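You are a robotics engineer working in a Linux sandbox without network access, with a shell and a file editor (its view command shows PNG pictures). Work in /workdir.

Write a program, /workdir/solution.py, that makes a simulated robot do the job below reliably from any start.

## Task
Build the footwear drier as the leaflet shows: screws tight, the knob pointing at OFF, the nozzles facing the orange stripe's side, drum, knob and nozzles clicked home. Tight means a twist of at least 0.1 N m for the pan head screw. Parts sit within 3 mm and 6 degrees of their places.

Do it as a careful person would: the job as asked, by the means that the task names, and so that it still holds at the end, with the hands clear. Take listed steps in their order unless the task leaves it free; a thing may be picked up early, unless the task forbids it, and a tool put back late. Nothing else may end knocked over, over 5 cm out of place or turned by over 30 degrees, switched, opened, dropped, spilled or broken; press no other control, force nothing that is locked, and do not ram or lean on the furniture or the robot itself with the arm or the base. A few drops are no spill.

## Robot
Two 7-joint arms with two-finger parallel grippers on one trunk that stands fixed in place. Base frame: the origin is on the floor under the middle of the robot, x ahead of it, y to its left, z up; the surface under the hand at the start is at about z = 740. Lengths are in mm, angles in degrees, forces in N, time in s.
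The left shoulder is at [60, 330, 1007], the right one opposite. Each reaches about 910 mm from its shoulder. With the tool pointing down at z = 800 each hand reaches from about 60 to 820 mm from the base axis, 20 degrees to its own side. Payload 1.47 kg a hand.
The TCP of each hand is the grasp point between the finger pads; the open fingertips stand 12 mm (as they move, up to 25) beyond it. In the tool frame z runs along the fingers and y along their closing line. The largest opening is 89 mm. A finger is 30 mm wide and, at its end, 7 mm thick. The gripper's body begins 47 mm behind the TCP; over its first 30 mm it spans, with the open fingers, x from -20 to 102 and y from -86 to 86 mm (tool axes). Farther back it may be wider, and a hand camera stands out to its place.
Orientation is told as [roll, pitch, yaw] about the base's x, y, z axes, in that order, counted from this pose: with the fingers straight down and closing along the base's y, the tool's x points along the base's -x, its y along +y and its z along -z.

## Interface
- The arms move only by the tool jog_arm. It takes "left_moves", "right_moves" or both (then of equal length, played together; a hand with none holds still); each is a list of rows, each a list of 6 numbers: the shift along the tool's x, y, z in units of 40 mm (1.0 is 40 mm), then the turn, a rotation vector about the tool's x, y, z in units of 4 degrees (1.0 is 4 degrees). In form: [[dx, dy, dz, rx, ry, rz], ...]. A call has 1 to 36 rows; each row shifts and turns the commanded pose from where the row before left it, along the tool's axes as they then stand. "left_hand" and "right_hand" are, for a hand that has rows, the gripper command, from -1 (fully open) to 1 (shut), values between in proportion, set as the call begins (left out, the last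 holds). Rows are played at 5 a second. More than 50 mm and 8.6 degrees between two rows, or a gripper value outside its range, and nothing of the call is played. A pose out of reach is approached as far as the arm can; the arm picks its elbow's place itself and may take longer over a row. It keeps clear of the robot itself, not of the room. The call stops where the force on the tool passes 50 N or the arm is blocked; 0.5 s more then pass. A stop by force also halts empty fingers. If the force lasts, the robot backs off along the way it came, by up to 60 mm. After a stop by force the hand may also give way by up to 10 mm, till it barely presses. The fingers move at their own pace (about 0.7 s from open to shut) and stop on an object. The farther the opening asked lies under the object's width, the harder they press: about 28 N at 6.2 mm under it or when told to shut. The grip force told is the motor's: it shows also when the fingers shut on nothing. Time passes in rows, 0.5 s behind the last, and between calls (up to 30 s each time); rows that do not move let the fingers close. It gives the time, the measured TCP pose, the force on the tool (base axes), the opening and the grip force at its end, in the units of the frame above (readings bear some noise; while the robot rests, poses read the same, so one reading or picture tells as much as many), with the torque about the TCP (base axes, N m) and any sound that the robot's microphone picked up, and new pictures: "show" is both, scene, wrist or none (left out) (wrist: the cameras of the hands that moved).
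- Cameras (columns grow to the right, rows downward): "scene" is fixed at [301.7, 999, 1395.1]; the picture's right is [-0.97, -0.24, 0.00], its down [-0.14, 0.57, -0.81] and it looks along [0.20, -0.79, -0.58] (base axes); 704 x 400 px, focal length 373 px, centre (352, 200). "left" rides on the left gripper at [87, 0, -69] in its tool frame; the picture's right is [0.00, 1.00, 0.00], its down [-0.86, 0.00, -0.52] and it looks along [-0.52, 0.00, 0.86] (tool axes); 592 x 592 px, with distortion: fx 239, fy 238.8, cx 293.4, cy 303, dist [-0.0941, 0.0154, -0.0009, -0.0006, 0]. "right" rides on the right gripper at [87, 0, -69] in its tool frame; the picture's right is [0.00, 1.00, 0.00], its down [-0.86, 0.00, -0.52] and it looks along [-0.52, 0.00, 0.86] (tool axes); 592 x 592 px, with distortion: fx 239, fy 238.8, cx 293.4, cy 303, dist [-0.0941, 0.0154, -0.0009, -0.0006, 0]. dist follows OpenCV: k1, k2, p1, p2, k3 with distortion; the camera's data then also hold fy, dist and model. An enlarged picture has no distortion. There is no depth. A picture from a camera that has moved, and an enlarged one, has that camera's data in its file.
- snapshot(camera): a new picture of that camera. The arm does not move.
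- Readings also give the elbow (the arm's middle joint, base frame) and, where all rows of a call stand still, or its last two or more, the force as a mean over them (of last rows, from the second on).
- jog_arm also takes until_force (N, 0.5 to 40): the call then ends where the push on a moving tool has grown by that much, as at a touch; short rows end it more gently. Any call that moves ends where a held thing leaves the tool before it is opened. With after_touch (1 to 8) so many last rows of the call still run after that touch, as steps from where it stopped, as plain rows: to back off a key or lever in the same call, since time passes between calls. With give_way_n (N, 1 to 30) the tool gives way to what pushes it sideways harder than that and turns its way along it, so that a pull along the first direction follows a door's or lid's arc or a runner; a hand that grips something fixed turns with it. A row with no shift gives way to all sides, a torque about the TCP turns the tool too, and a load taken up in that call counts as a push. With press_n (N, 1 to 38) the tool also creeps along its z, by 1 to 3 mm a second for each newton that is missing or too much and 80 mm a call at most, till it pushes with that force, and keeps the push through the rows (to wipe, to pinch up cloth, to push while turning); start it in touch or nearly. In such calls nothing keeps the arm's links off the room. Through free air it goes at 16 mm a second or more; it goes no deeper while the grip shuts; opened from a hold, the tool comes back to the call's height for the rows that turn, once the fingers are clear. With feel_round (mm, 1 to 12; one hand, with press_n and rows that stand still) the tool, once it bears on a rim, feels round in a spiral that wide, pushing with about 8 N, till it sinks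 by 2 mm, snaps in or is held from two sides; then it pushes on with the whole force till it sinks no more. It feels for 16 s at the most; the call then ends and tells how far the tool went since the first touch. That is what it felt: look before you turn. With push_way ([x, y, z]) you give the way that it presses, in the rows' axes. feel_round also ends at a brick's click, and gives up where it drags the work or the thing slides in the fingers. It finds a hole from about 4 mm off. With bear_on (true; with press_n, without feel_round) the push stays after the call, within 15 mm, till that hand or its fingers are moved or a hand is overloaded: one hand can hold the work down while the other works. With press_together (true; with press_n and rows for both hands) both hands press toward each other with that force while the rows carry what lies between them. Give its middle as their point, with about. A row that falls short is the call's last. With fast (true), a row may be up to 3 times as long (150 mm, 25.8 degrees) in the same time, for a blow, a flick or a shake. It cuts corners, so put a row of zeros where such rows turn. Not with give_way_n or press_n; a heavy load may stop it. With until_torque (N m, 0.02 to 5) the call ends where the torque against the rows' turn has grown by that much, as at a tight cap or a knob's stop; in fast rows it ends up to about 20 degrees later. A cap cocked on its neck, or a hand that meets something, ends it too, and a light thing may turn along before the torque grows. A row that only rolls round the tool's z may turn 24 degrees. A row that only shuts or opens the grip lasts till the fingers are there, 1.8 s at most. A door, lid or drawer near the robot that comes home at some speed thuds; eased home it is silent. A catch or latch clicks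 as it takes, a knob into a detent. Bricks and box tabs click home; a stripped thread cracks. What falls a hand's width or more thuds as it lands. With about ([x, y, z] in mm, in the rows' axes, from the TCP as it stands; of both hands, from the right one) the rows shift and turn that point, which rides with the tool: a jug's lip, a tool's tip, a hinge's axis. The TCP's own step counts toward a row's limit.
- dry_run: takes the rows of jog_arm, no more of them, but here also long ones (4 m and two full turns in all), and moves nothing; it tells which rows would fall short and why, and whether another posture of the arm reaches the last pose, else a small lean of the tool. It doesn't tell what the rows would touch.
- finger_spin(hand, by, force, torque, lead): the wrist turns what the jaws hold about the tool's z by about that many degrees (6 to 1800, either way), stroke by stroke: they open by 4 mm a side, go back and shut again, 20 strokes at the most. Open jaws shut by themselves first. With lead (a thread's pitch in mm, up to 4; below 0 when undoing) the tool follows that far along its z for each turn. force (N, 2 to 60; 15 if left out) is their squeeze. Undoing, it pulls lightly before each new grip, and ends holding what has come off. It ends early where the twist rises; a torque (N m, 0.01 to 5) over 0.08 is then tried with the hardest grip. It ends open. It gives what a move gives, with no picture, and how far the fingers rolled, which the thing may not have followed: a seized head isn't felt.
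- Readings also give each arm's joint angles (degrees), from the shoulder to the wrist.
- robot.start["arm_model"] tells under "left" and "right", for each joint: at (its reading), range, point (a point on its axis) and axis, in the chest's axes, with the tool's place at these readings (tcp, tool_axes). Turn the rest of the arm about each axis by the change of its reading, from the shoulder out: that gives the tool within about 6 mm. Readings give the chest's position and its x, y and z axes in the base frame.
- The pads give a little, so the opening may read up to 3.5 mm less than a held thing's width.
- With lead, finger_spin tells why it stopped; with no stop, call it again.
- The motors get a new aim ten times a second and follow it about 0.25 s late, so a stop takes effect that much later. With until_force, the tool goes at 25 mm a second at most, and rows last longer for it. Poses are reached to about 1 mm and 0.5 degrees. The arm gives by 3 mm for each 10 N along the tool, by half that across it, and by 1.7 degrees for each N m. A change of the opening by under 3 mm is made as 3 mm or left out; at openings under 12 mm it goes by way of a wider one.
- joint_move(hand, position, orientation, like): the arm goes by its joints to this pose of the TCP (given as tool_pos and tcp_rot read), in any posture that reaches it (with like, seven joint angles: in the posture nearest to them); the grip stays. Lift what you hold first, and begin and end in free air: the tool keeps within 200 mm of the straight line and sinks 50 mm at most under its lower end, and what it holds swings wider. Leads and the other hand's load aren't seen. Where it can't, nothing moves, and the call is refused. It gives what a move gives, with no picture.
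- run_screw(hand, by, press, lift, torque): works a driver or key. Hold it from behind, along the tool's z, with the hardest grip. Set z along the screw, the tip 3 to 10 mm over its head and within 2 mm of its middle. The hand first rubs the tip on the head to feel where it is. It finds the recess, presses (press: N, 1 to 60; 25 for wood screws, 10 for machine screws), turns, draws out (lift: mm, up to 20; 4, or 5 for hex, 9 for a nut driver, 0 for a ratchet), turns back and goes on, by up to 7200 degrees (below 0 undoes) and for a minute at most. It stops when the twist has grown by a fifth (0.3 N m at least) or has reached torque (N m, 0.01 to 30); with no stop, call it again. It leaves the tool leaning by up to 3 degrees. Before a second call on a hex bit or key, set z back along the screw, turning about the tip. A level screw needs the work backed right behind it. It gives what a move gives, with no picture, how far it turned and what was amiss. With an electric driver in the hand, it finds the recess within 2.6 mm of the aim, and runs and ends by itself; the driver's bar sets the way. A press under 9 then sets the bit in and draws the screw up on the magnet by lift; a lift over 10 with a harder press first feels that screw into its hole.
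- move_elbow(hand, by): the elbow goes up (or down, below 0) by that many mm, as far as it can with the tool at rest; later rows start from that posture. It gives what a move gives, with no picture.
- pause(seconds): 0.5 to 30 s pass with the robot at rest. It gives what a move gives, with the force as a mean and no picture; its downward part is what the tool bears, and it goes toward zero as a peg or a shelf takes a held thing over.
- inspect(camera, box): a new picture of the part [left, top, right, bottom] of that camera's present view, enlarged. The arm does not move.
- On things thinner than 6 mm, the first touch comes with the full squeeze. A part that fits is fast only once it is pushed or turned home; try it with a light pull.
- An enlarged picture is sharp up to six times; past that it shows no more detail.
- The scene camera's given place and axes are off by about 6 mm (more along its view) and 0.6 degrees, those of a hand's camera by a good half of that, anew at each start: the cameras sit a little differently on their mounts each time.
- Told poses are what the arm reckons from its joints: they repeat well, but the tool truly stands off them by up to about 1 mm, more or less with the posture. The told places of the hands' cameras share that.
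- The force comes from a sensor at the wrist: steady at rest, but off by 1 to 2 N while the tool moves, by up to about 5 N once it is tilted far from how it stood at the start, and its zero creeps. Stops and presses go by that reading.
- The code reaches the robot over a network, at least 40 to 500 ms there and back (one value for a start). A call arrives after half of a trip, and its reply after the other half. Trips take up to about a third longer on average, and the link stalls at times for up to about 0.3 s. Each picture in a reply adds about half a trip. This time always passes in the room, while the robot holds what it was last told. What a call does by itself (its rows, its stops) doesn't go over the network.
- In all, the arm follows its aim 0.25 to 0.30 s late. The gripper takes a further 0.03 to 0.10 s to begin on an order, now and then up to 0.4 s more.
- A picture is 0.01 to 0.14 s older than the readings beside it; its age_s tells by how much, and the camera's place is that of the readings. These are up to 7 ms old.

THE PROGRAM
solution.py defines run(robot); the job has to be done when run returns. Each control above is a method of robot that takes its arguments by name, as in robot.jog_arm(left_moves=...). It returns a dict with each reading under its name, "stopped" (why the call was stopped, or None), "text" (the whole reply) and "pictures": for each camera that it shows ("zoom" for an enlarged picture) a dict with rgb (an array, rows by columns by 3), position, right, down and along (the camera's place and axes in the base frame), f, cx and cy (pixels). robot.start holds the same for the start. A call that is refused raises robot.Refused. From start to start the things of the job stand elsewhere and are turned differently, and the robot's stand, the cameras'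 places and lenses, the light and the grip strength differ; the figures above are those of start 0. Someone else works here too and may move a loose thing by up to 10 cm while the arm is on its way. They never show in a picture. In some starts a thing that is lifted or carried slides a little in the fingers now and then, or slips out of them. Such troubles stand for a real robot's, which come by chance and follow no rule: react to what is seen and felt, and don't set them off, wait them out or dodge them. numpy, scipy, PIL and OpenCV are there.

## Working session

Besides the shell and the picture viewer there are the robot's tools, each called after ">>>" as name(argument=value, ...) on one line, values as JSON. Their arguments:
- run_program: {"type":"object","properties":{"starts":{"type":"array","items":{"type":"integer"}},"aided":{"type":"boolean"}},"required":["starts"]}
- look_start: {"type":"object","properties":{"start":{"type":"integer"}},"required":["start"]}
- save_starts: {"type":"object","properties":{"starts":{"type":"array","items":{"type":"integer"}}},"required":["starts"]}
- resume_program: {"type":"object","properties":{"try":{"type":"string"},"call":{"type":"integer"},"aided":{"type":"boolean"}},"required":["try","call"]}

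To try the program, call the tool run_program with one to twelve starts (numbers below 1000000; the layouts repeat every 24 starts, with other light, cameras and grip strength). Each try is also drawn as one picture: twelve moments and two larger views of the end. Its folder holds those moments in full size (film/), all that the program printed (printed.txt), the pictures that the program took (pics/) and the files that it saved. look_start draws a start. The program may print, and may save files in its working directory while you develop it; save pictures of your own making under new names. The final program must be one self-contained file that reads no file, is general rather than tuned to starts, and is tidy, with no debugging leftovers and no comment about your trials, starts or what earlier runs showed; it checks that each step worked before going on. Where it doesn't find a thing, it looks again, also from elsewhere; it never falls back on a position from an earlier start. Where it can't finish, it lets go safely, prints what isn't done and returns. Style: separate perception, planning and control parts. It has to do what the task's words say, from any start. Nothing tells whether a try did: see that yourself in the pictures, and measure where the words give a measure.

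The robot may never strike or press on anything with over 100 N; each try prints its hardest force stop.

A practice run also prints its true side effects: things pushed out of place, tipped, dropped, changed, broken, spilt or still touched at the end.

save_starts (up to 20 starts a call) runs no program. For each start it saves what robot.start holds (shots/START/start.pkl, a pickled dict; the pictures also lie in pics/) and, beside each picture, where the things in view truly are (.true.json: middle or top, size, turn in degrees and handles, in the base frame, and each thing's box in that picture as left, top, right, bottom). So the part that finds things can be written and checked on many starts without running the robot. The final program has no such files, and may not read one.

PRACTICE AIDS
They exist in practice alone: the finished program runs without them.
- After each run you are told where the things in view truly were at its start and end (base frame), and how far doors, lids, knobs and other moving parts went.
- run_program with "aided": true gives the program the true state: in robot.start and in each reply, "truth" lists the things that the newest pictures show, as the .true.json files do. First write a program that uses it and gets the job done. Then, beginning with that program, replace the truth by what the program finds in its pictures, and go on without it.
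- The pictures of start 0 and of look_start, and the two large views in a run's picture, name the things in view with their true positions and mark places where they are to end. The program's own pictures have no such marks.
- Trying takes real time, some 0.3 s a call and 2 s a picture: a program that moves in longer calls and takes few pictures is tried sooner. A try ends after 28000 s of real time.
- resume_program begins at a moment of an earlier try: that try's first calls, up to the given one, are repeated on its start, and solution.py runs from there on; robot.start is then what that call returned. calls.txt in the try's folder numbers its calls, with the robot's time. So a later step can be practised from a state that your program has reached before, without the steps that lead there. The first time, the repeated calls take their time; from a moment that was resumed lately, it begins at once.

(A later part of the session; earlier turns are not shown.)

```bash
cd /workdir; cat runs/044_start18/printed.txt; cat runs/044_start18/log.txt | cut -c1-200
```

```text
   0.0 #350 STEP 11 install screw cpu 5 rss 149
   0.0 #350 STEP 12 install screw cpu 5 rss 149
   0.0 #350  plan NONE screw 
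   0.0 #350  plan NONE screw 
   0.0 #350  plan NONE screw 
   0.0 #350  plan NONE screw 
   0.0 #350  plan NONE screw 
   0.0 #350  plan NONE screw 
   0.0 #350  plan NONE screw 
   0.0 #350  plan NONE screw 
   0.0 #350  plan NONE screw 
   0.0 #350 GRASP screwdriver l c0.0 w32 lean 0/0 tw 2/0 [464.0, 535.0, 932.0]->[422.0, 543.0, 957.0] FINAL
 661.1 #352    . l jog_ until=12 [464.7, 535.3, 1002.3] F [0.0, 0.1, -0.2] o 45.2   
 662.2 #355   locate screwdriver 0.59 at [464.0, 534.0, 897.0] d[-0.2, -1.1, -0.2, -0.0, 0.0, -0.0]  [3s]
 669.8 #357    . l jog_ until=8 [464.7, 534.3, 932.3] F [0.0, 0.2, 0.1] o 45.2   
 670.8 #358   grasped True o 30.4 [3s]
 670.8 #358 RAKE [422.0, 543.0, 757.0]
 677.1 #361    . l jog_ until=12 [422.0, 543.0, 956.3] F [-0.1, 0.3, -1.1] o 30.4   
 678.2 #364   held screwdriver [0.81, 0.81] d[-0.4, -0.0, 0.1, 0.0, 0.2, 0.0]  
 678.2 #364 NUDGE screw l c-1.0 [422.0, 543.0, 757.0] [417.0, 533.0, 933.0] [448.0, 589.0, 933.0]
 685.7 #367    . l jog_ until=12 [416.8, 533.8, 958.0] F [-0.2, 0.5, -0.9] o 30.4   
 691.5 #368    . l jog_ until=3 [416.9, 533.8, 932.5] F [-0.2, 0.4, 0.7] o 30.4   
 696.5 #369    . l jog_ until=8 [448.4, 589.5, 932.1] F [0.1, 0.0, -1.2] o 30.4   
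 698.9 #372 STRAY pan head screw is [413.0, 550.0, 744.0] tilt 79 yaw -19.0 believed [419.0, 543.0, 756.0] loose
 698.9 #373   held screwdriver [0.81, 0.81] d[0.0, -0.3, -0.0, 0.0, 0.2, -0.0]  
 698.9 #373   locate screw 0.53 at [417.0, 552.0, 745.0] d[-4.7, 7.3, -11.6, -38.0, -2.6, -0.3] ERR[1.8, 0.3, 0.5] tilt 79/79 
 698.9 #373 NUDGE screw l c5.0 [417.0, 552.0, 745.0] [414.0, 549.0, 928.0] [460.0, 588.0, 928.0]
 706.6 #376    . l jog_ until=12 [414.1, 549.9, 953.4] F [0.0, 0.2, -0.9] o 30.0   
 712.5 #377    . l jog_ until=3 [413.7, 549.6, 927.2] F [0.1, 0.2, -0.7] o 30.0   
 717.1 #378    . l jog_ until=8 [459.8, 587.8, 927.5] F [0.2, 0.1, -1.1] o 30.0   
 719.5 #381 STRAY pan head screw is [427.0, 565.0, 744.0] tilt 79 yaw 7.0 believed [415.0, 550.0, 744.0] loose
 719.5 #382   held screwdriver [0.81, 0.81] d[-0.0, -0.1, 0.0, 0.1, 0.0, -0.0]  
 719.5 #382   locate screw 0.34 at [417.0, 552.0, 745.0] d[0.0, 0.0, 0.0, -0.0, -0.0, -0.0] ERR[-12.2, -14.7, 0.5] tilt 79/79 
 722.8 #386   held screwdriver [0.84, 0.83] d[0.0, -0.0, -0.0, -0.0, -0.0, 0.0]  
 727.6 #389    . l jog_ until=12 [465.7, 535.9, 1026.7] F [0.0, 0.4, -0.9] o 30.0   
 728.7 #392   held screwdriver [0.84, 0.84] d[-0.2, -0.0, -0.0, -0.0, 0.1, 0.0]  
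 728.7 #392     refit jig True 0.55 d[-0.4, -0.8, -0.9, 0.0, -0.0, 0.1]  
 728.7 #392  insert: tool z at place 930.9 entry 73.0 loose 0.0 idle -1.0
 733.1 #394    . l jog_ until=4 [465.5, 535.4, 1005.2] F [-0.1, 0.4, 0.0] o 30.0 TOUCH  
 736.1 #395    . l jog_ press=6 [465.8, 535.5, 1005.2] F [0.0, 0.2, 4.1] o 30.0   
 737.2 #396    . l jog_ until=20 [465.0, 535.5, 1006.5] F [-0.2, 0.3, -1.0] o 30.0   
 744.0 #398    . l jog_ until=4 [463.9, 534.8, 968.3] F [-0.2, 0.3, -0.7] o 30.0   
 750.1 #399    . l jog_ until=4 [463.9, 534.6, 932.4] F [-0.2, 0.3, 0.7] o 30.0 TOUCH  
 753.1 #400    . l jog_ press=6 [465.0, 534.9, 932.5] F [-0.2, -0.1, 5.9] o 30.0   
 756.8 #401    . l jog_ press=14 [465.3, 535.0, 932.5] F [-1.1, -0.5, 13.2] o 30.0   
 759.4 #402    . l jog_ press=1.5 [462.6, 534.4, 932.5] F [-0.7, 0.0, 0.1] o 30.0   
 764.6 #408     refit jig True 0.59 d[-0.0, -0.2, 0.3, 0.0, -0.0, -0.1]  
 764.6 #408   measure screwdriver [0.6, 0.59, 0.59, 0.79] d[-4.2, -0.8, -4.9, -1.1, -1.5, -0.0]  
 764.6 #408 EXAMINE screw [417.0, 552.0, 745.0]
 774.9 #411    . l jog_ until=12 [370.3, 579.1, 806.3] F [-0.1, -0.1, -0.1] o 88.7   
 776.0 #414   locate screw 0.78 at [426.0, 568.0, 745.0] d[9.9, 15.2, -0.0, -22.2, -0.8, 0.1] ERR[-2.3, 0.4, 0.5] tilt 79/79 
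 776.0 #414  plan NONE screw 
 776.0 #414  plan NONE screw 
 776.0 #414  plan NONE screw 
 776.0 #414  plan NONE screw 
 776.0 #414  plan NONE screw 
 776.0 #414  plan NONE screw 
 776.0 #414  plan NONE screw 
 776.0 #414  plan NONE screw 
 776.0 #414  plan NONE screw 
 776.0 #414 GRASP screwdriver l c0.1 w32 lean 0/0 tw -12/-17 [464.0, 535.0, 931.0]->[426.0, 568.0, 945.0] FINAL
 784.7 #417    . l jog_ until=12 [464.5, 534.7, 1001.3] F [0.2, 0.0, -0.2] o 45.2   
 785.8 #420     refit jig True 0.56 d[-0.5, 0.5, 0.2, 0.0, 0.0, 0.0]  
 785.8 #420     refit screwdriver True 0.62 d[-2.1, 0.2, 0.2, -0.1, -0.8, 0.0]  
 790.2 #422    . l jog_ until=8 [461.1, 534.6, 930.9] F [0.0, 0.2, 0.0] o 45.2   
 791.4 #423   grasped True o 29.6 
 791.4 #423 RAKE [426.0, 568.0, 745.0]
 797.9 #426    . l jog_ until=12 [425.6, 567.8, 945.2] F [-0.1, 0.3, -1.0] o 29.6   
 799.0 #429   held screwdriver [0.83, 0.82] d[-0.9, -0.7, 0.4, -0.3, 0.5, -0.0]  
 799.0 #429 NUDGE screw l c-0.8 [426.0, 568.0, 745.0] [412.0, 556.0, 920.0] [463.0, 598.0, 920.0]
 806.4 #432    . l jog_ until=12 [411.9, 555.6, 944.7] F [0.2, 0.4, -0.8] o 29.6   
 812.0 #433    . l jog_ until=3 [411.7, 555.9, 919.8] F [-0.2, 0.2, -0.9] o 29.6   
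 817.2 #434    . l jog_ until=8 [463.1, 598.5, 921.1] F [0.1, -0.2, -1.0] o 29.6   
 819.7 #437 STRAY pan head screw is [453.0, 581.0, 744.0] tilt 79 yaw -30.0 believed [425.0, 565.0, 744.0] loose
 819.7 #438   held screwdriver [0.81, 0.81] d[0.0, 0.0, -0.0, 0.1, -0.0, -0.0]  
 819.7 #438   locate screw 0.74 at [454.0, 581.0, 745.0] d[26.5, 14.2, 0.0, 35.8, -2.1, -0.2] ERR[-1.8, -1.4, 0.5] tilt 79/79 
 819.7 #438 NUDGE screw l c-0.8 [454.0, 581.0, 745.0] [451.0, 569.0, 920.0] [462.0, 631.0, 920.0]
 828.5 #441    . l jog_ until=12 [452.3, 569.6, 945.8] F [0.4, 0.1, -0.9] o 29.6   
 834.3 #442    . l jog_ until=3 [451.6, 569.5, 919.9] F [0.2, 0.2, -1.0] o 29.6   
 839.2 #443    . l jog_ until=8 [462.0, 631.8, 919.7] F [0.1, 0.0, -1.1] o 29.6   
 841.5 #446 STRAY pan head screw is [447.0, 597.0, 744.0] tilt 79 yaw -28.0 believed [451.0, 580.0, 744.0] loose
 841.5 #447   held screwdriver [0.84, 0.84] d[-0.0, -0.1, 0.0, 0.1, 0.0, -0.0]  
 841.5 #447   locate screw 0.66 at [448.0, 599.0, 745.0] d[-3.4, 16.6, 0.0, -49.7, -4.5, -0.3] ERR[0.8, -0.8, 0.5] tilt 79/79 
 841.5 #447 NUDGE screw l c-0.9 [448.0, 599.0, 745.0] [435.0, 594.0, 920.0] [497.0, 616.0, 920.0]
 848.3 #450    . l jog_ until=12 [435.6, 594.1, 945.4] F [-0.1, 0.3, -0.9] o 29.6   
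 853.9 #451    . l jog_ until=3 [435.8, 594.1, 920.1] F [0.3, 0.4, -0.9] o 29.6   
 858.9 #452    . l jog_ until=8 [497.8, 616.4, 920.4] F [-0.1, 0.2, -0.8] o 29.6   
 861.4 #455 STRAY pan head screw is [482.0, 603.0, 744.0] tilt 79 yaw -70.0 believed [448.0, 596.0, 745.0] loose
 861.4 #456   held screwdriver [0.82, 0.81] d[0.0, 0.1, 0.0, 0.0, -0.0, 0.0]  
 861.4 #456   locate screw 0.80 at [483.0, 602.0, 745.0] d[32.7, 5.9, -0.0, 64.3, -7.9, 0.1] ERR[-1.5, -0.9, 0.5] tilt 79/79 
 861.4 #456 NUDGE screw l c-0.8 [483.0, 602.0, 745.0] [476.0, 591.0, 920.0] [508.0, 647.0, 920.0]
 867.6 #459    . l jog_ until=12 [476.1, 590.7, 945.5] F [-0.3, 0.4, -1.1] o 29.6   
 873.4 #460    . l jog_ until=3 [476.5, 590.9, 919.7] F [-0.2, 0.5, -1.2] o 29.6   
 878.4 #461    . l jog_ until=8 [508.1, 646.9, 919.9] F [-0.2, 0.1, -0.8] o 29.6   
 881.0 #464 STRAY pan head screw is [486.0, 627.0, 744.0] tilt 79 yaw -58.0 believed [480.0, 602.0, 744.0] loose
 881.0 #465   held screwdriver [0.82, 0.82] d[-0.1, 0.0, -0.0, 0.0, 0.0, -0.0]  
 881.0 #465   locate screw 0.79 at [487.0, 627.0, 745.0] d[4.9, 23.5, 0.0, -31.9, -1.7, 0.2] ERR[-0.6, -1.4, 0.5] tilt 79/79 
 884.3 #469   held screwdriver [0.84, 0.83] d[-0.0, -0.0, 0.0, -0.0, -0.0, -0.0]  
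 889.6 #472    . l jog_ until=12 [464.2, 534.9, 1025.9] F [-0.3, 0.3, -1.1] o 29.6   
 890.7 #475   held screwdriver [0.85, 0.84] d[-0.1, -0.0, -0.0, 0.0, 0.1, 0.0]  
 890.7 #475     refit jig True 0.55 d[0.2, -0.3, -0.5, -0.0, -0.0, -0.0]  
 890.7 #475  insert: tool z at place 930.0 entry 73.0 loose 0.0 idle -1.1
 898.9 #477    . l jog_ until=4 [464.8, 535.5, 973.3] F [0.0, 0.1, -1.0] o 29.6   
 905.9 #478    . l jog_ until=4 [465.5, 535.4, 930.9] F [-0.4, 0.3, 0.2] o 29.6 TOUCH  
 908.9 #479    . l jog_ press=6 [466.1, 535.7, 930.8] F [-0.4, -0.3, 6.2] o 29.6   
 911.5 #480    . l jog_ press=1.5 [465.3, 535.1, 930.9] F [-0.5, 0.3, 0.2] o 29.6   
 916.5 #486     refit jig True 0.59 d[1.7, 1.2, -0.0, 0.0, 0.0, -1.3]  
 916.5 #486   measure screwdriver [0.6, 0.59, 0.78] d[1.5, -1.3, -2.9, 1.0, -0.8, -0.0]  
 916.5 #486  plan ok 
 916.5 #486 GRASP screw l c11.6 w11 lean 0/0 tw 7/-90 [491.0, 631.0, 767.0]->[571.0, 639.0, 767.0] 
 926.1 #489    . l jog_ until=12 [490.9, 631.4, 836.5] F [-0.1, 0.1, -0.2] o 18.8   
 927.3 #492   locate screw 0.78 at [487.0, 628.0, 745.0] d[-0.1, 0.4, -0.0, -0.5, -0.0, 0.0] ERR[-0.7, -1.0, 0.5] tilt 79/79 
 932.1 #494    . l jog_ until=8 [490.6, 631.5, 769.2] F [0.1, 0.3, -0.1] o 18.8   
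 934.6 #495    . l jog_ until=3 [490.4, 631.5, 765.3] F [-0.2, 0.1, 0.3] o 18.8 TOUCH  
 935.4 #496    . l jog_ until=8 [491.4, 631.7, 766.3] F [0.0, 0.2, -0.1] o 18.8   
 936.4 #497   grasped True o 10.8 
 944.4 #502   held screw [0.8, 0.82] d[0.1, 0.2, 0.1, 0.5, -0.1, 0.0] ERR[-0.7, 1.1, 0.7] tilt 79/80 
 945.9 #503    . l jog_ until=6 [570.8, 637.1, 827.0] F [-0.4, 0.3, -0.2] o 10.8   
 946.8 #504    . l jog_ until=6 [571.7, 638.6, 827.3] F [-0.3, 0.2, 0.0] o 10.8   
 949.8 #505    . l jog_ until=6 [571.1, 638.9, 771.2] F [-0.3, 0.2, 0.2] o 10.8   
 952.2 #506    . l jog_ until=3 [570.7, 638.9, 767.6] F [-0.1, 0.3, 0.1] o 10.8 TOUCH  
 956.1 #509  plan ok 
 956.1 #509 GRASP screw l c6.8 w11 lean 56/22 tw 135/-53 [577.0, 629.0, 768.0]->[516.0, 63.0, 828.0] FINAL
 970.8 #513    . l move by=30.9 [576.8, 629.6, 878.0] F [-0.2, 0.8, -0.2] o 19.9   
 973.0 #514    . l jog_ until=12 [576.7, 629.4, 837.9] F [-0.3, 0.6, -0.1] o 19.9   
 974.1 #517   locate screw 0.78 at [569.0, 642.0, 745.0] d[1.2, -1.8, -0.0, 0.8, -0.0, -0.0] ERR[1.0, -0.6, 0.5] tilt 79/79 
 979.0 #519    . l jog_ until=8 [577.4, 627.8, 770.6] F [-0.2, 0.3, -0.1] o 19.9   
 982.0 #520    . l jog_ until=3 [577.7, 626.6, 766.2] F [-0.5, 0.2, 2.4] o 19.9   
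 982.8 #521    . l jog_ until=8 [577.9, 626.5, 768.1] F [0.4, 0.6, -0.2] o 19.9   
 983.9 #522   grasped True o 10.8 
1001.3 #526    . l jog_ until=12 [515.8, 63.7, 853.8] F [-0.3, 0.5, 0.4] o 10.8   
1002.4 #529   held screw [0.73, 0.74] d[-0.4, 0.2, 0.0, 0.7, -0.2, 0.0] ERR[-0.1, 0.4, 1.7] tilt 0/1 
1002.4 #529     refit case True 0.73 d[0.8, 1.8, 0.3, 0.0, -0.0, 0.0] ERR[0.7, 0.7, 1.1] tilt 0/0 yaw+0 
1002.4 #529     refit plate True 0.81 d[1.0, 2.1, 0.3, 0.0, -0.0, -0.0] ERR[1.0, 1.1, 0.7] tilt 0/0 yaw+0 
1002.4 #529  insert: tool z at place 817.3 entry 16.0 loose 6.0 idle 0.3
1005.9 #531    . l jog_ until=3 [517.1, 63.8, 836.3] F [-0.4, 0.6, 0.6] o 10.8   
1012.3 #532    . l jog_ until=2 [516.9, 63.1, 823.6] F [-0.9, 1.3, 1.0] o 10.8 TOUCH  
1017.1 #538     refit case True 0.74 d[-0.2, -0.2, -0.6, -0.0, 0.0, 0.1] ERR[-0.5, 0.5, 0.5] tilt 0/0 yaw+0 
1017.1 #538     refit plate True 0.76 d[-0.1, -0.3, -0.5, -0.0, -0.0, 0.0] ERR[-0.1, 1.8, 0.2] tilt 0/0 yaw+0 
1017.1 #538   measure screw [0.74, 0.74, 0.76, 0.86] d[-0.0, -0.1, -0.2, -0.0, -0.1, 0.0] ERR[-0.2, 1.9, 0.5] tilt 0/0 
1017.1 #538 END cpu 29 rss 316
```

View /workdir/runs/044_start18/film.png

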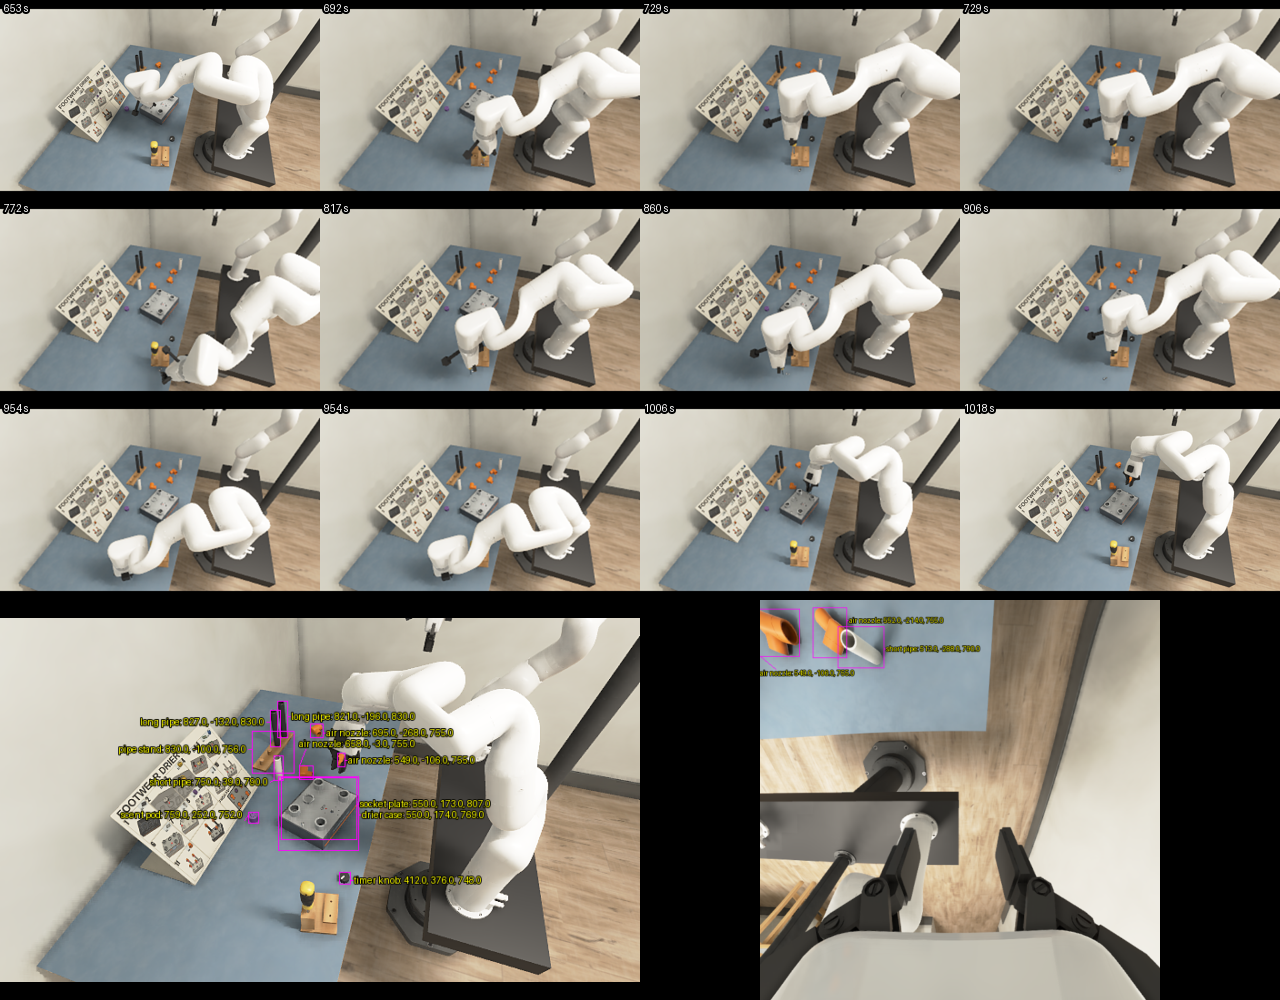

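```bash
cd /workdir; grep -n "NUDGE" runs/03[0-7]*/log.txt | cut -c1-200 | head -40; ls runs/035_start17/d | tail -60 | tr '\n' ' '; grep -n "NUDGE" -B25 -A25 runs/035_start17/log.txt | cut -c1-200 | head -120
```

```text
runs/032_start12/log.txt:228: 670.5 #361 NUDGE screw l c0.1 [449.0, 785.0, 747.0] [457.0, 772.0, 779.0] [422.0, 833.0, 779.0]
runs/032_start15/log.txt:329: 946.9 #510 NUDGE screw l c0.1 [648.0, 556.0, 747.0] [641.0, 569.0, 779.0] [676.0, 509.0, 779.0]
runs/034_start14/log.txt:451:1468.6 #789 NUDGE screw l c0.5 [560.0, 665.0, 745.0] [563.0, 647.0, 770.0] [528.0, 707.0, 770.0]
runs/034_start18/log.txt:221: 654.5 #350 NUDGE screw l c3.6 [422.0, 543.0, 757.0] [414.0, 545.0, 785.0] [399.0, 571.0, 785.0]
runs/034_start18/log.txt:238: 693.4 #362 NUDGE screw l c4.5 [422.0, 544.0, 757.0] [414.0, 546.0, 787.0] [399.0, 572.0, 787.0]
runs/034_start18/log.txt:257: 706.4 #370 NUDGE screw l c4.6 [422.0, 544.0, 757.0] [414.0, 546.0, 786.0] [399.0, 572.0, 786.0]
runs/034_start18/log.txt:275: 761.1 #387 NUDGE screw l c5.3 [425.0, 542.0, 757.0] [416.0, 544.0, 787.0] [396.0, 579.0, 787.0]
runs/034_start18/log.txt:294: 776.1 #394 NUDGE screw l c5.5 [425.0, 542.0, 757.0] [416.0, 544.0, 788.0] [396.0, 579.0, 788.0]
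runs/034_start18/log.txt:312: 820.2 #406 NUDGE screw l c2.2 [423.0, 558.0, 745.0] [416.0, 563.0, 777.0] [406.0, 622.0, 777.0]
runs/034_start18/log.txt:330: 863.6 #418 NUDGE screw l c2.2 [422.0, 558.0, 745.0] [422.0, 559.0, 782.0] [412.0, 618.0, 782.0]
runs/034_start18/log.txt:348: 916.4 #433 NUDGE screw l c1.8 [419.0, 563.0, 745.0] [414.0, 559.0, 782.0] [403.0, 618.0, 782.0]
runs/034_start18/log.txt:366: 968.3 #449 NUDGE screw l c1.9 [419.0, 563.0, 745.0] [417.0, 572.0, 777.0] [407.0, 631.0, 777.0]
runs/035_start17/log.txt:334: 950.3 #503 NUDGE screw l c-0.5 [624.0, 473.0, 747.0] [643.0, 466.0, 774.0] [577.0, 490.0, 774.0]
0622_held.pkl 0622_measure.pkl 0632_held.pkl 0632_measure.pkl 0632_step15.pkl 0636_held.pkl 0640_held.pkl 0657_measure.pkl 0657_step16.pkl 0662_locate.pkl 0673_held.pkl 0683_measure.pkl 0683_step17.pkl 0689_locate.pkl 0698_held.pkl 0709_measure.pkl 0722_measure.pkl 0722_step18.pkl 0726_locate.pkl 0735_held.pkl 0745_measure.pkl 0745_step19.pkl 0749_locate.pkl 0759_held.pkl 0769_measure.pkl 0769_step20.pkl 0778_locate.pkl 0789_held.pkl 0799_measure.pkl 0799_step21.pkl 0806_locate.pkl 0816_held.pkl 0826_measure.pkl 0826_step22.pkl 0833_locate.pkl 0842_held.pkl 0861_measure.pkl 0861_step23.pkl 0866_locate.pkl 0874_held.pkl 0886_locate.pkl 0895_held.pkl 0905_locate.pkl 0915_held.pkl 0939_measure.pkl 0939_step24.pkl 0945_locate.pkl 0953_held.pkl 0971_measure.pkl 0971_step25.pkl 0977_locate.pkl 0985_held.pkl 1000_locate.pkl 1010_held.pkl 1021_locate.pkl 1029_held.pkl 1053_measure.pkl 1053_step26.pkl 1058_measure.pkl 1071_measure.pkl 309- 893.2 #475 STEP 12 install screw cpu 126 rss 327
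310- 893.2 #475  plan ok 
311- 893.2 #475 GRASP screw l c17.8 w16 lean 23/23 tw -143/-117 [340.0, 509.0, 783.0]->[625.0, 472.0, 770.0] 
312- 906.2 #478    . l move by=17.1 [340.2, 509.4, 993.9] F [-0.1, 0.6, -0.1] o 23.7   
313- 912.5 #479    . l jog_ until=12 [340.1, 509.2, 853.4] F [-0.4, 0.3, -0.1] o 23.7   
314- 913.6 #482   locate screw 0.75 at [340.0, 509.0, 757.0] d[0.4, -0.3, -0.0, -0.3, -0.0, 0.0] ERR[-0.7, 0.1, 0.5] tilt 79/79 
315- 918.6 #484    . l jog_ until=8 [340.8, 508.4, 785.9] F [-0.3, 0.2, -0.1] o 23.7   
316- 921.8 #485    . l jog_ until=3 [340.1, 509.1, 780.5] F [-0.3, 0.4, 0.1] o 23.7 TOUCH  
317- 922.6 #486    . l jog_ until=8 [341.0, 508.2, 781.7] F [-0.4, 0.4, -0.1] o 23.7   
318- 923.6 #487   grasped True o 4.8 
319- 932.5 #490    . l jog_ until=12 [625.4, 472.1, 839.8] F [-0.2, 0.4, -0.2] o 4.8   
320- 933.6 #493   held screw [0.52, 0.51, 0.59, 0.6, 0.55, 0.55, 0.56, 0.58, 0.51, 0.52, 0.53, 0.55, 0.55, 0.52, 0.57, 0.61, 0.63, 0.52, 0.6, 0.58, 0.53, 0.51, 0.54, 0.55, 0.56, 0.56, 0.49, 0.56, 0.57
321- 935.7 #494    . l jog_ until=6 [625.7, 472.0, 830.3] F [-0.1, 0.5, -0.1] o 4.8   
322- 938.9 #495    . l jog_ until=6 [625.6, 473.1, 781.8] F [-0.2, 0.5, 0.2] o 4.8 TOUCH  
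323- 943.6 #499 EXAMINE screw [624.0, 472.0, 745.0]
324- 950.3 #503   locate screw 0.72 at [624.0, 473.0, 747.0] d[-0.3, -1.4, 5.5, -0.1, 100.8, -0.1] ERR[-1.7, -0.9, 0.0] tilt 179/178 
325- 950.3 #503  plan NONE screw 
326- 950.3 #503  plan NONE screw 
327- 950.3 #503  plan NONE screw 
328- 950.3 #503  plan NONE screw 
329- 950.3 #503  plan NONE screw 
330- 950.3 #503  plan NONE screw 
331- 950.3 #503  plan NONE screw 
332- 950.3 #503  plan NONE screw 
333- 950.3 #503  plan NONE screw 
334: 950.3 #503 NUDGE screw l c-0.5 [624.0, 473.0, 747.0] [643.0, 466.0, 774.0] [577.0, 490.0, 774.0]
335- 958.4 #505    . l jog_ until=12 [643.8, 466.5, 803.7] F [-0.4, 0.2, 0.2] o 0.0   
336- 965.0 #506    . l jog_ until=3 [643.6, 466.2, 774.2] F [-0.5, 0.3, 0.2] o 0.0   
337- 970.5 #507    . l jog_ until=8 [576.8, 491.3, 773.8] F [-0.2, 0.2, 0.0] o 0.0   
338- 972.6 #509 EXAMINE screw [624.0, 473.0, 747.0]
339- 978.1 #512 STRAY pan head screw is [600.0, 480.0, 744.0] tilt 79 yaw 40.0 believed [624.0, 473.0, 750.0] loose
340- 978.1 #513   locate screw 0.82 at [602.0, 480.0, 745.0] d[-25.0, 7.2, -5.5, -1.1, 100.8, 0.1] ERR[-0.7, 0.3, 0.5] tilt 79/79 
341- 978.1 #513  plan ok 
342- 978.1 #513 GRASP screw l c11.1 w11 lean 0/0 tw -30/-106 [596.0, 481.0, 768.0]->[672.0, 522.0, 768.0] 
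343- 983.7 #517   locate screw 0.77 at [602.0, 480.0, 745.0] d[-0.2, 0.0, -0.0, -0.1, -0.0, 0.0] ERR[-0.9, 0.3, 0.5] tilt 79/79 
344- 988.9 #519    . l jog_ until=8 [595.1, 481.5, 768.3] F [-0.5, 0.2, 0.3] o 19.2   
345- 990.0 #520   grasped True o 10.4 
346- 996.1 #525   held screw [0.83, 0.84] d[0.1, -0.0, -0.1, 0.4, -0.2, -0.0] ERR[0.1, -0.4, 0.6] tilt 78/79 
347- 997.7 #526    . l jog_ until=6 [671.6, 522.7, 827.9] F [-0.3, 0.2, 0.3] o 10.4   
348-1000.8 #527    . l jog_ until=6 [671.5, 522.4, 772.0] F [-0.2, 0.2, 0.1] o 10.4   
349-1003.4 #528    . l jog_ until=3 [671.9, 522.5, 768.6] F [-0.4, 0.3, 0.7] o 10.4 TOUCH  
350-1007.1 #531  plan ok 
351-1007.1 #531 GRASP screw l c7.1 w11 lean 56/22 tw 132/-40 [672.0, 498.0, 768.0]->[565.0, -4.0, 828.0] FINAL
352-1022.5 #534    . l move by=165 [671.9, 498.2, 838.1] F [-0.9, 0.1, 0.0] o 18.9   
353-1023.7 #537   locate screw 0.76 at [672.0, 515.0, 745.0] d[-0.4, -1.4, -0.0, -0.3, -0.0, 0.0] ERR[-0.4, -0.9, 0.5] tilt 79/79 
354-1028.8 #539    . l jog_ until=8 [671.8, 497.6, 770.0] F [-1.0, 0.5, 0.3] o 18.9   
355-1031.9 #540    . l jog_ until=3 [671.5, 496.8, 765.7] F [-1.2, 1.0, 2.6] o 18.9   
356-1032.8 #541    . l jog_ until=8 [671.4, 496.3, 767.4] F [-0.9, 0.2, 0.1] o 18.9   
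357-1034.2 #542   grasped True o 10.4 
358-1050.2 #548    . l jog_ until=12 [564.2, -3.1, 853.7] F [-0.8, 0.2, 0.1] o 10.4   
359-1051.4 #551   held screw [0.75, 0.78] d[-0.0, 0.4, 0.4, 0.1, -1.3, -0.0] ERR[-0.6, -1.2, 1.1] tilt 1/2 
```

```bash
cd /workdir; sed -n 498,505p runs/035_start17/calls.txt; ls runs/035_start17/d | grep "^050"; echo /workdir/runs/035_start17/d/0503_locate.pkl > dev/resume.txt; echo 12 > dev/stop.txt
```

```text
498 942.7 s jog_arm
499 943.6 s jog_arm
500 949.1 s jog_arm
501 950.3 s pause
502 950.4 s snapshot
503 950.8 s inspect
504 957.2 s jog_arm
505 958.4 s jog_arm
0503_locate.pkl
```

>>> resume_program(try="035_start17", call=501, aided=true)

```text
start 17: the program ran to its end; ended at 1081 s after 64 calls; force stops 0; side effects: none; picture: runs/045_start17/film.png
truly, at the start (base frame, mm): drier case middle [630.0, 109.0, 769.0], turned -85.0 degrees; blower motor middle [368.0, 202.0, 755.0], turned 83.0 degrees; clockwork timer middle [513.0, 266.0, 771.0], turned 81.0 degrees; air filter middle [406.0, -87.0, 760.0], turned -20.0 degrees; heater block middle [428.0, 11.0, 760.0], turned 24.0 degrees; heater block middle [428.0, -135.0, 760.0], turned 92.0 degrees; socket plate middle [652.0, 403.0, 755.0], turned -86.0 degrees; scent pod middle [477.0, 171.0, 752.0], turned -4.0 degrees; long pipe middle [664.0, -292.0, 830.0], turned -94.0 degrees; long pipe middle [668.0, -228.0, 830.0], turned -94.0 degrees; short pipe middle [591.0, -314.0, 790.0], turned -21.0 degrees; short pipe middle [497.0, 107.0, 790.0], turned -42.0 degrees; blower drum middle [382.0, 97.0, 748.0], turned -11.0 degrees; pan head screw middle [494.0, 543.0, 744.0], turned 165.0 degrees; pan head screw middle [341.0, 511.0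, 756.0], turned 74.0 degrees; timer knob middle [385.0, 370.0, 748.0], turned -148.0 degrees
truly, at the end (base frame, mm): drier case middle [556.0, 112.0, 769.0], turned -85.0 degrees; clockwork timer middle [508.0, 107.0, 779.0], turned 5.0 degrees; socket plate middle [556.0, 112.0, 807.0], turned -85.0 degrees; scent pod middle [438.0, 657.0, 752.0], turned 60.0 degrees; short pipe middle [591.0, -314.0, 790.0], turned -21.0 degrees; short pipe middle [605.0, 636.0, 790.0], turned 15.0 degrees; pan head screw middle [547.0, 209.0, 798.0], turned -135.0 degrees; pan head screw middle [564.0, 16.0, 798.0], turned -105.0 degrees; timer knob middle [385.0, 370.0, 748.0], turned -148.0 degrees; air nozzle middle [526.0, -56.0, 764.0], turned -100.0 degrees; air nozzle middle [525.0, -203.0, 755.0], turned 48.0 degrees; air nozzle middle [415.0, -225.0, 755.0], turned 85.0 degrees; air nozzle middle [410.0, -341.0, 755.0], turned -109.0 degrees; pipe stand middle [671.0, -196.0, 756.0], turned -94.0 degrees; drier leaflet middle [877.0, 83.0, 873.0], turned -96.0 degrees
```

```bash
cd /workdir; cat runs/045_start17/printed.txt; cat runs/045_start17/log.txt | cut -c1-200
```

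```text
   0.0 #503 EXAMINE screw [624.0, 472.0, 745.0]
 952.6 #507   locate screw 0.74 at [624.0, 473.0, 747.0] d[-0.3, -1.6, 5.5, 0.5, 100.8, 0.4]  
 952.6 #507 STEP 12 install screw cpu 6 rss 219
 952.6 #507  plan NONE screw 
 952.6 #507  plan NONE screw 
 952.6 #507  plan NONE screw 
 952.6 #507  plan NONE screw 
 952.6 #507  plan NONE screw 
 952.6 #507  plan NONE screw 
 952.6 #507  plan NONE screw 
 952.6 #507  plan NONE screw 
 952.6 #507  plan NONE screw 
 952.6 #507 NUDGE screw l c-0.7 [624.0, 473.0, 747.0] [619.0, 501.0, 777.0] [634.0, 419.0, 777.0]
 973.0 #510    . l jog_ until=12 [619.1, 501.0, 802.2] F [-0.3, 0.4, 0.1] o 0.0   
 978.7 #511    . l jog_ until=3 [619.6, 500.8, 777.6] F [-0.4, 0.1, 0.1] o 0.0   
 984.9 #512    . l jog_ until=8 [633.9, 418.5, 777.2] F [-0.3, 0.2, 0.0] o 0.0   
 986.4 #513 EXAMINE screw [624.0, 473.0, 747.0]
 990.9 #516    . l move by=15 [611.1, 461.4, 827.2] F [-0.5, 0.3, 0.0] o 88.8   
 991.8 #517    . l jog_ until=12 [611.8, 461.2, 823.4] F [-0.4, 0.2, 0.3] o 88.8   
 992.9 #519 STRAY pan head screw is [633.0, 456.0, 744.0] tilt 79 yaw -126.0 believed [624.0, 473.0, 750.0] loose
 992.9 #520   locate screw 0.72 at [631.0, 458.0, 745.0] d[7.4, -17.4, -5.5, 94.2, -35.7, -1.3] ERR[-1.2, -0.6, 0.5] tilt 79/79 
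 992.9 #520  plan ok 
 992.9 #520 GRASP screw l c11.2 w11 lean 0/0 tw -82/84 [633.0, 452.0, 768.0]->[668.0, 390.0, 768.0] 
1002.0 #524   locate screw 0.75 at [631.0, 459.0, 745.0] d[0.3, 0.8, -0.0, 1.1, -0.0, -0.0] ERR[-0.9, 0.3, 0.5] tilt 79/79 
1007.2 #526    . l jog_ until=8 [633.2, 452.3, 768.9] F [-0.2, 0.2, 0.3] o 19.2   
1008.2 #527   grasped True o 10.4 
1018.2 #532   held screw [0.81, 0.83] d[-0.3, 0.2, -0.2, -0.6, 0.1, 0.0] ERR[-0.3, -0.5, -0.2] tilt 79/79 
1019.8 #533    . l jog_ until=6 [668.7, 389.6, 829.2] F [-0.3, 0.5, 0.2] o 10.4   
1022.9 #534    . l jog_ until=6 [668.9, 390.0, 772.4] F [-0.3, 0.3, 0.4] o 10.4   
1025.5 #535    . l jog_ until=3 [668.9, 389.8, 768.9] F [0.0, 0.3, 0.5] o 10.4 TOUCH  
1029.4 #538  plan ok 
1029.4 #538 GRASP screw l c7.1 w11 lean 56/22 tw 134/-40 [668.0, 366.0, 768.0]->[565.0, -4.0, 828.0] FINAL
1035.4 #540    . l move by=51.7 [668.8, 365.9, 838.2] F [-1.0, 0.3, 0.3] o 18.9   
1036.5 #543   locate screw 0.75 at [669.0, 383.0, 745.0] d[0.8, -1.1, -0.0, -0.7, -0.0, 0.0] ERR[-0.2, -1.6, 0.5] tilt 79/79 
1041.7 #545    . l jog_ until=8 [669.6, 364.7, 769.7] F [-1.0, 0.3, 0.0] o 18.9   
1044.8 #546    . l jog_ until=3 [669.6, 364.6, 766.1] F [-1.1, 0.2, 0.9] o 18.9 TOUCH  
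1045.6 #547    . l jog_ until=8 [669.0, 365.5, 766.6] F [-0.8, 0.2, 0.1] o 18.9   
1047.1 #548   grasped True o 10.4 
1063.8 #555    . l jog_ until=12 [564.9, -3.5, 854.1] F [-0.5, 0.4, 0.4] o 10.4   
1064.9 #558   held screw [0.77, 0.78] d[-0.0, 0.1, 0.1, 0.2, -0.5, -0.0] ERR[-1.0, -0.3, 0.6] tilt 0/0 
1064.9 #558     refit case True 0.72 d[0.6, 1.8, 0.3, 0.0, -0.0, -0.0] ERR[-0.6, 1.0, 0.5] tilt 0/0 yaw+0 
1064.9 #558     refit plate True 0.75 d[0.7, 2.1, 0.2, -0.0, -0.0, -0.1] ERR[-0.6, 1.0, -0.1] tilt 0/0 yaw+0 
1064.9 #558  insert: tool z at place 815.7 entry 16.0 loose 6.0 idle 0.2
1070.2 #560    . l jog_ until=3 [564.9, -1.6, 834.4] F [-0.6, 0.2, 0.0] o 10.4   
1075.5 #561    . l jog_ until=2 [565.2, -1.5, 823.2] F [-0.7, 0.1, 0.5] o 10.4 TOUCH  
1080.3 #567     refit case True 0.73 d[0.0, 0.1, -0.2, 0.0, 0.0, -0.1] ERR[-0.5, 1.1, 0.4] tilt 0/0 yaw+0 
1080.3 #567     refit plate True 0.77 d[0.1, 0.1, -0.2, 0.0, -0.0, -0.2] ERR[-0.5, 1.1, -0.4] tilt 0/0 yaw+0 
1080.3 #567   measure screw [0.73, 0.73, 0.77, 0.74] d[-0.2, 0.1, -0.3, -0.0, -0.4, -0.0] ERR[-0.5, 1.5, -0.4] tilt 0/0 
1080.3 #567 END cpu 27 rss 372
```

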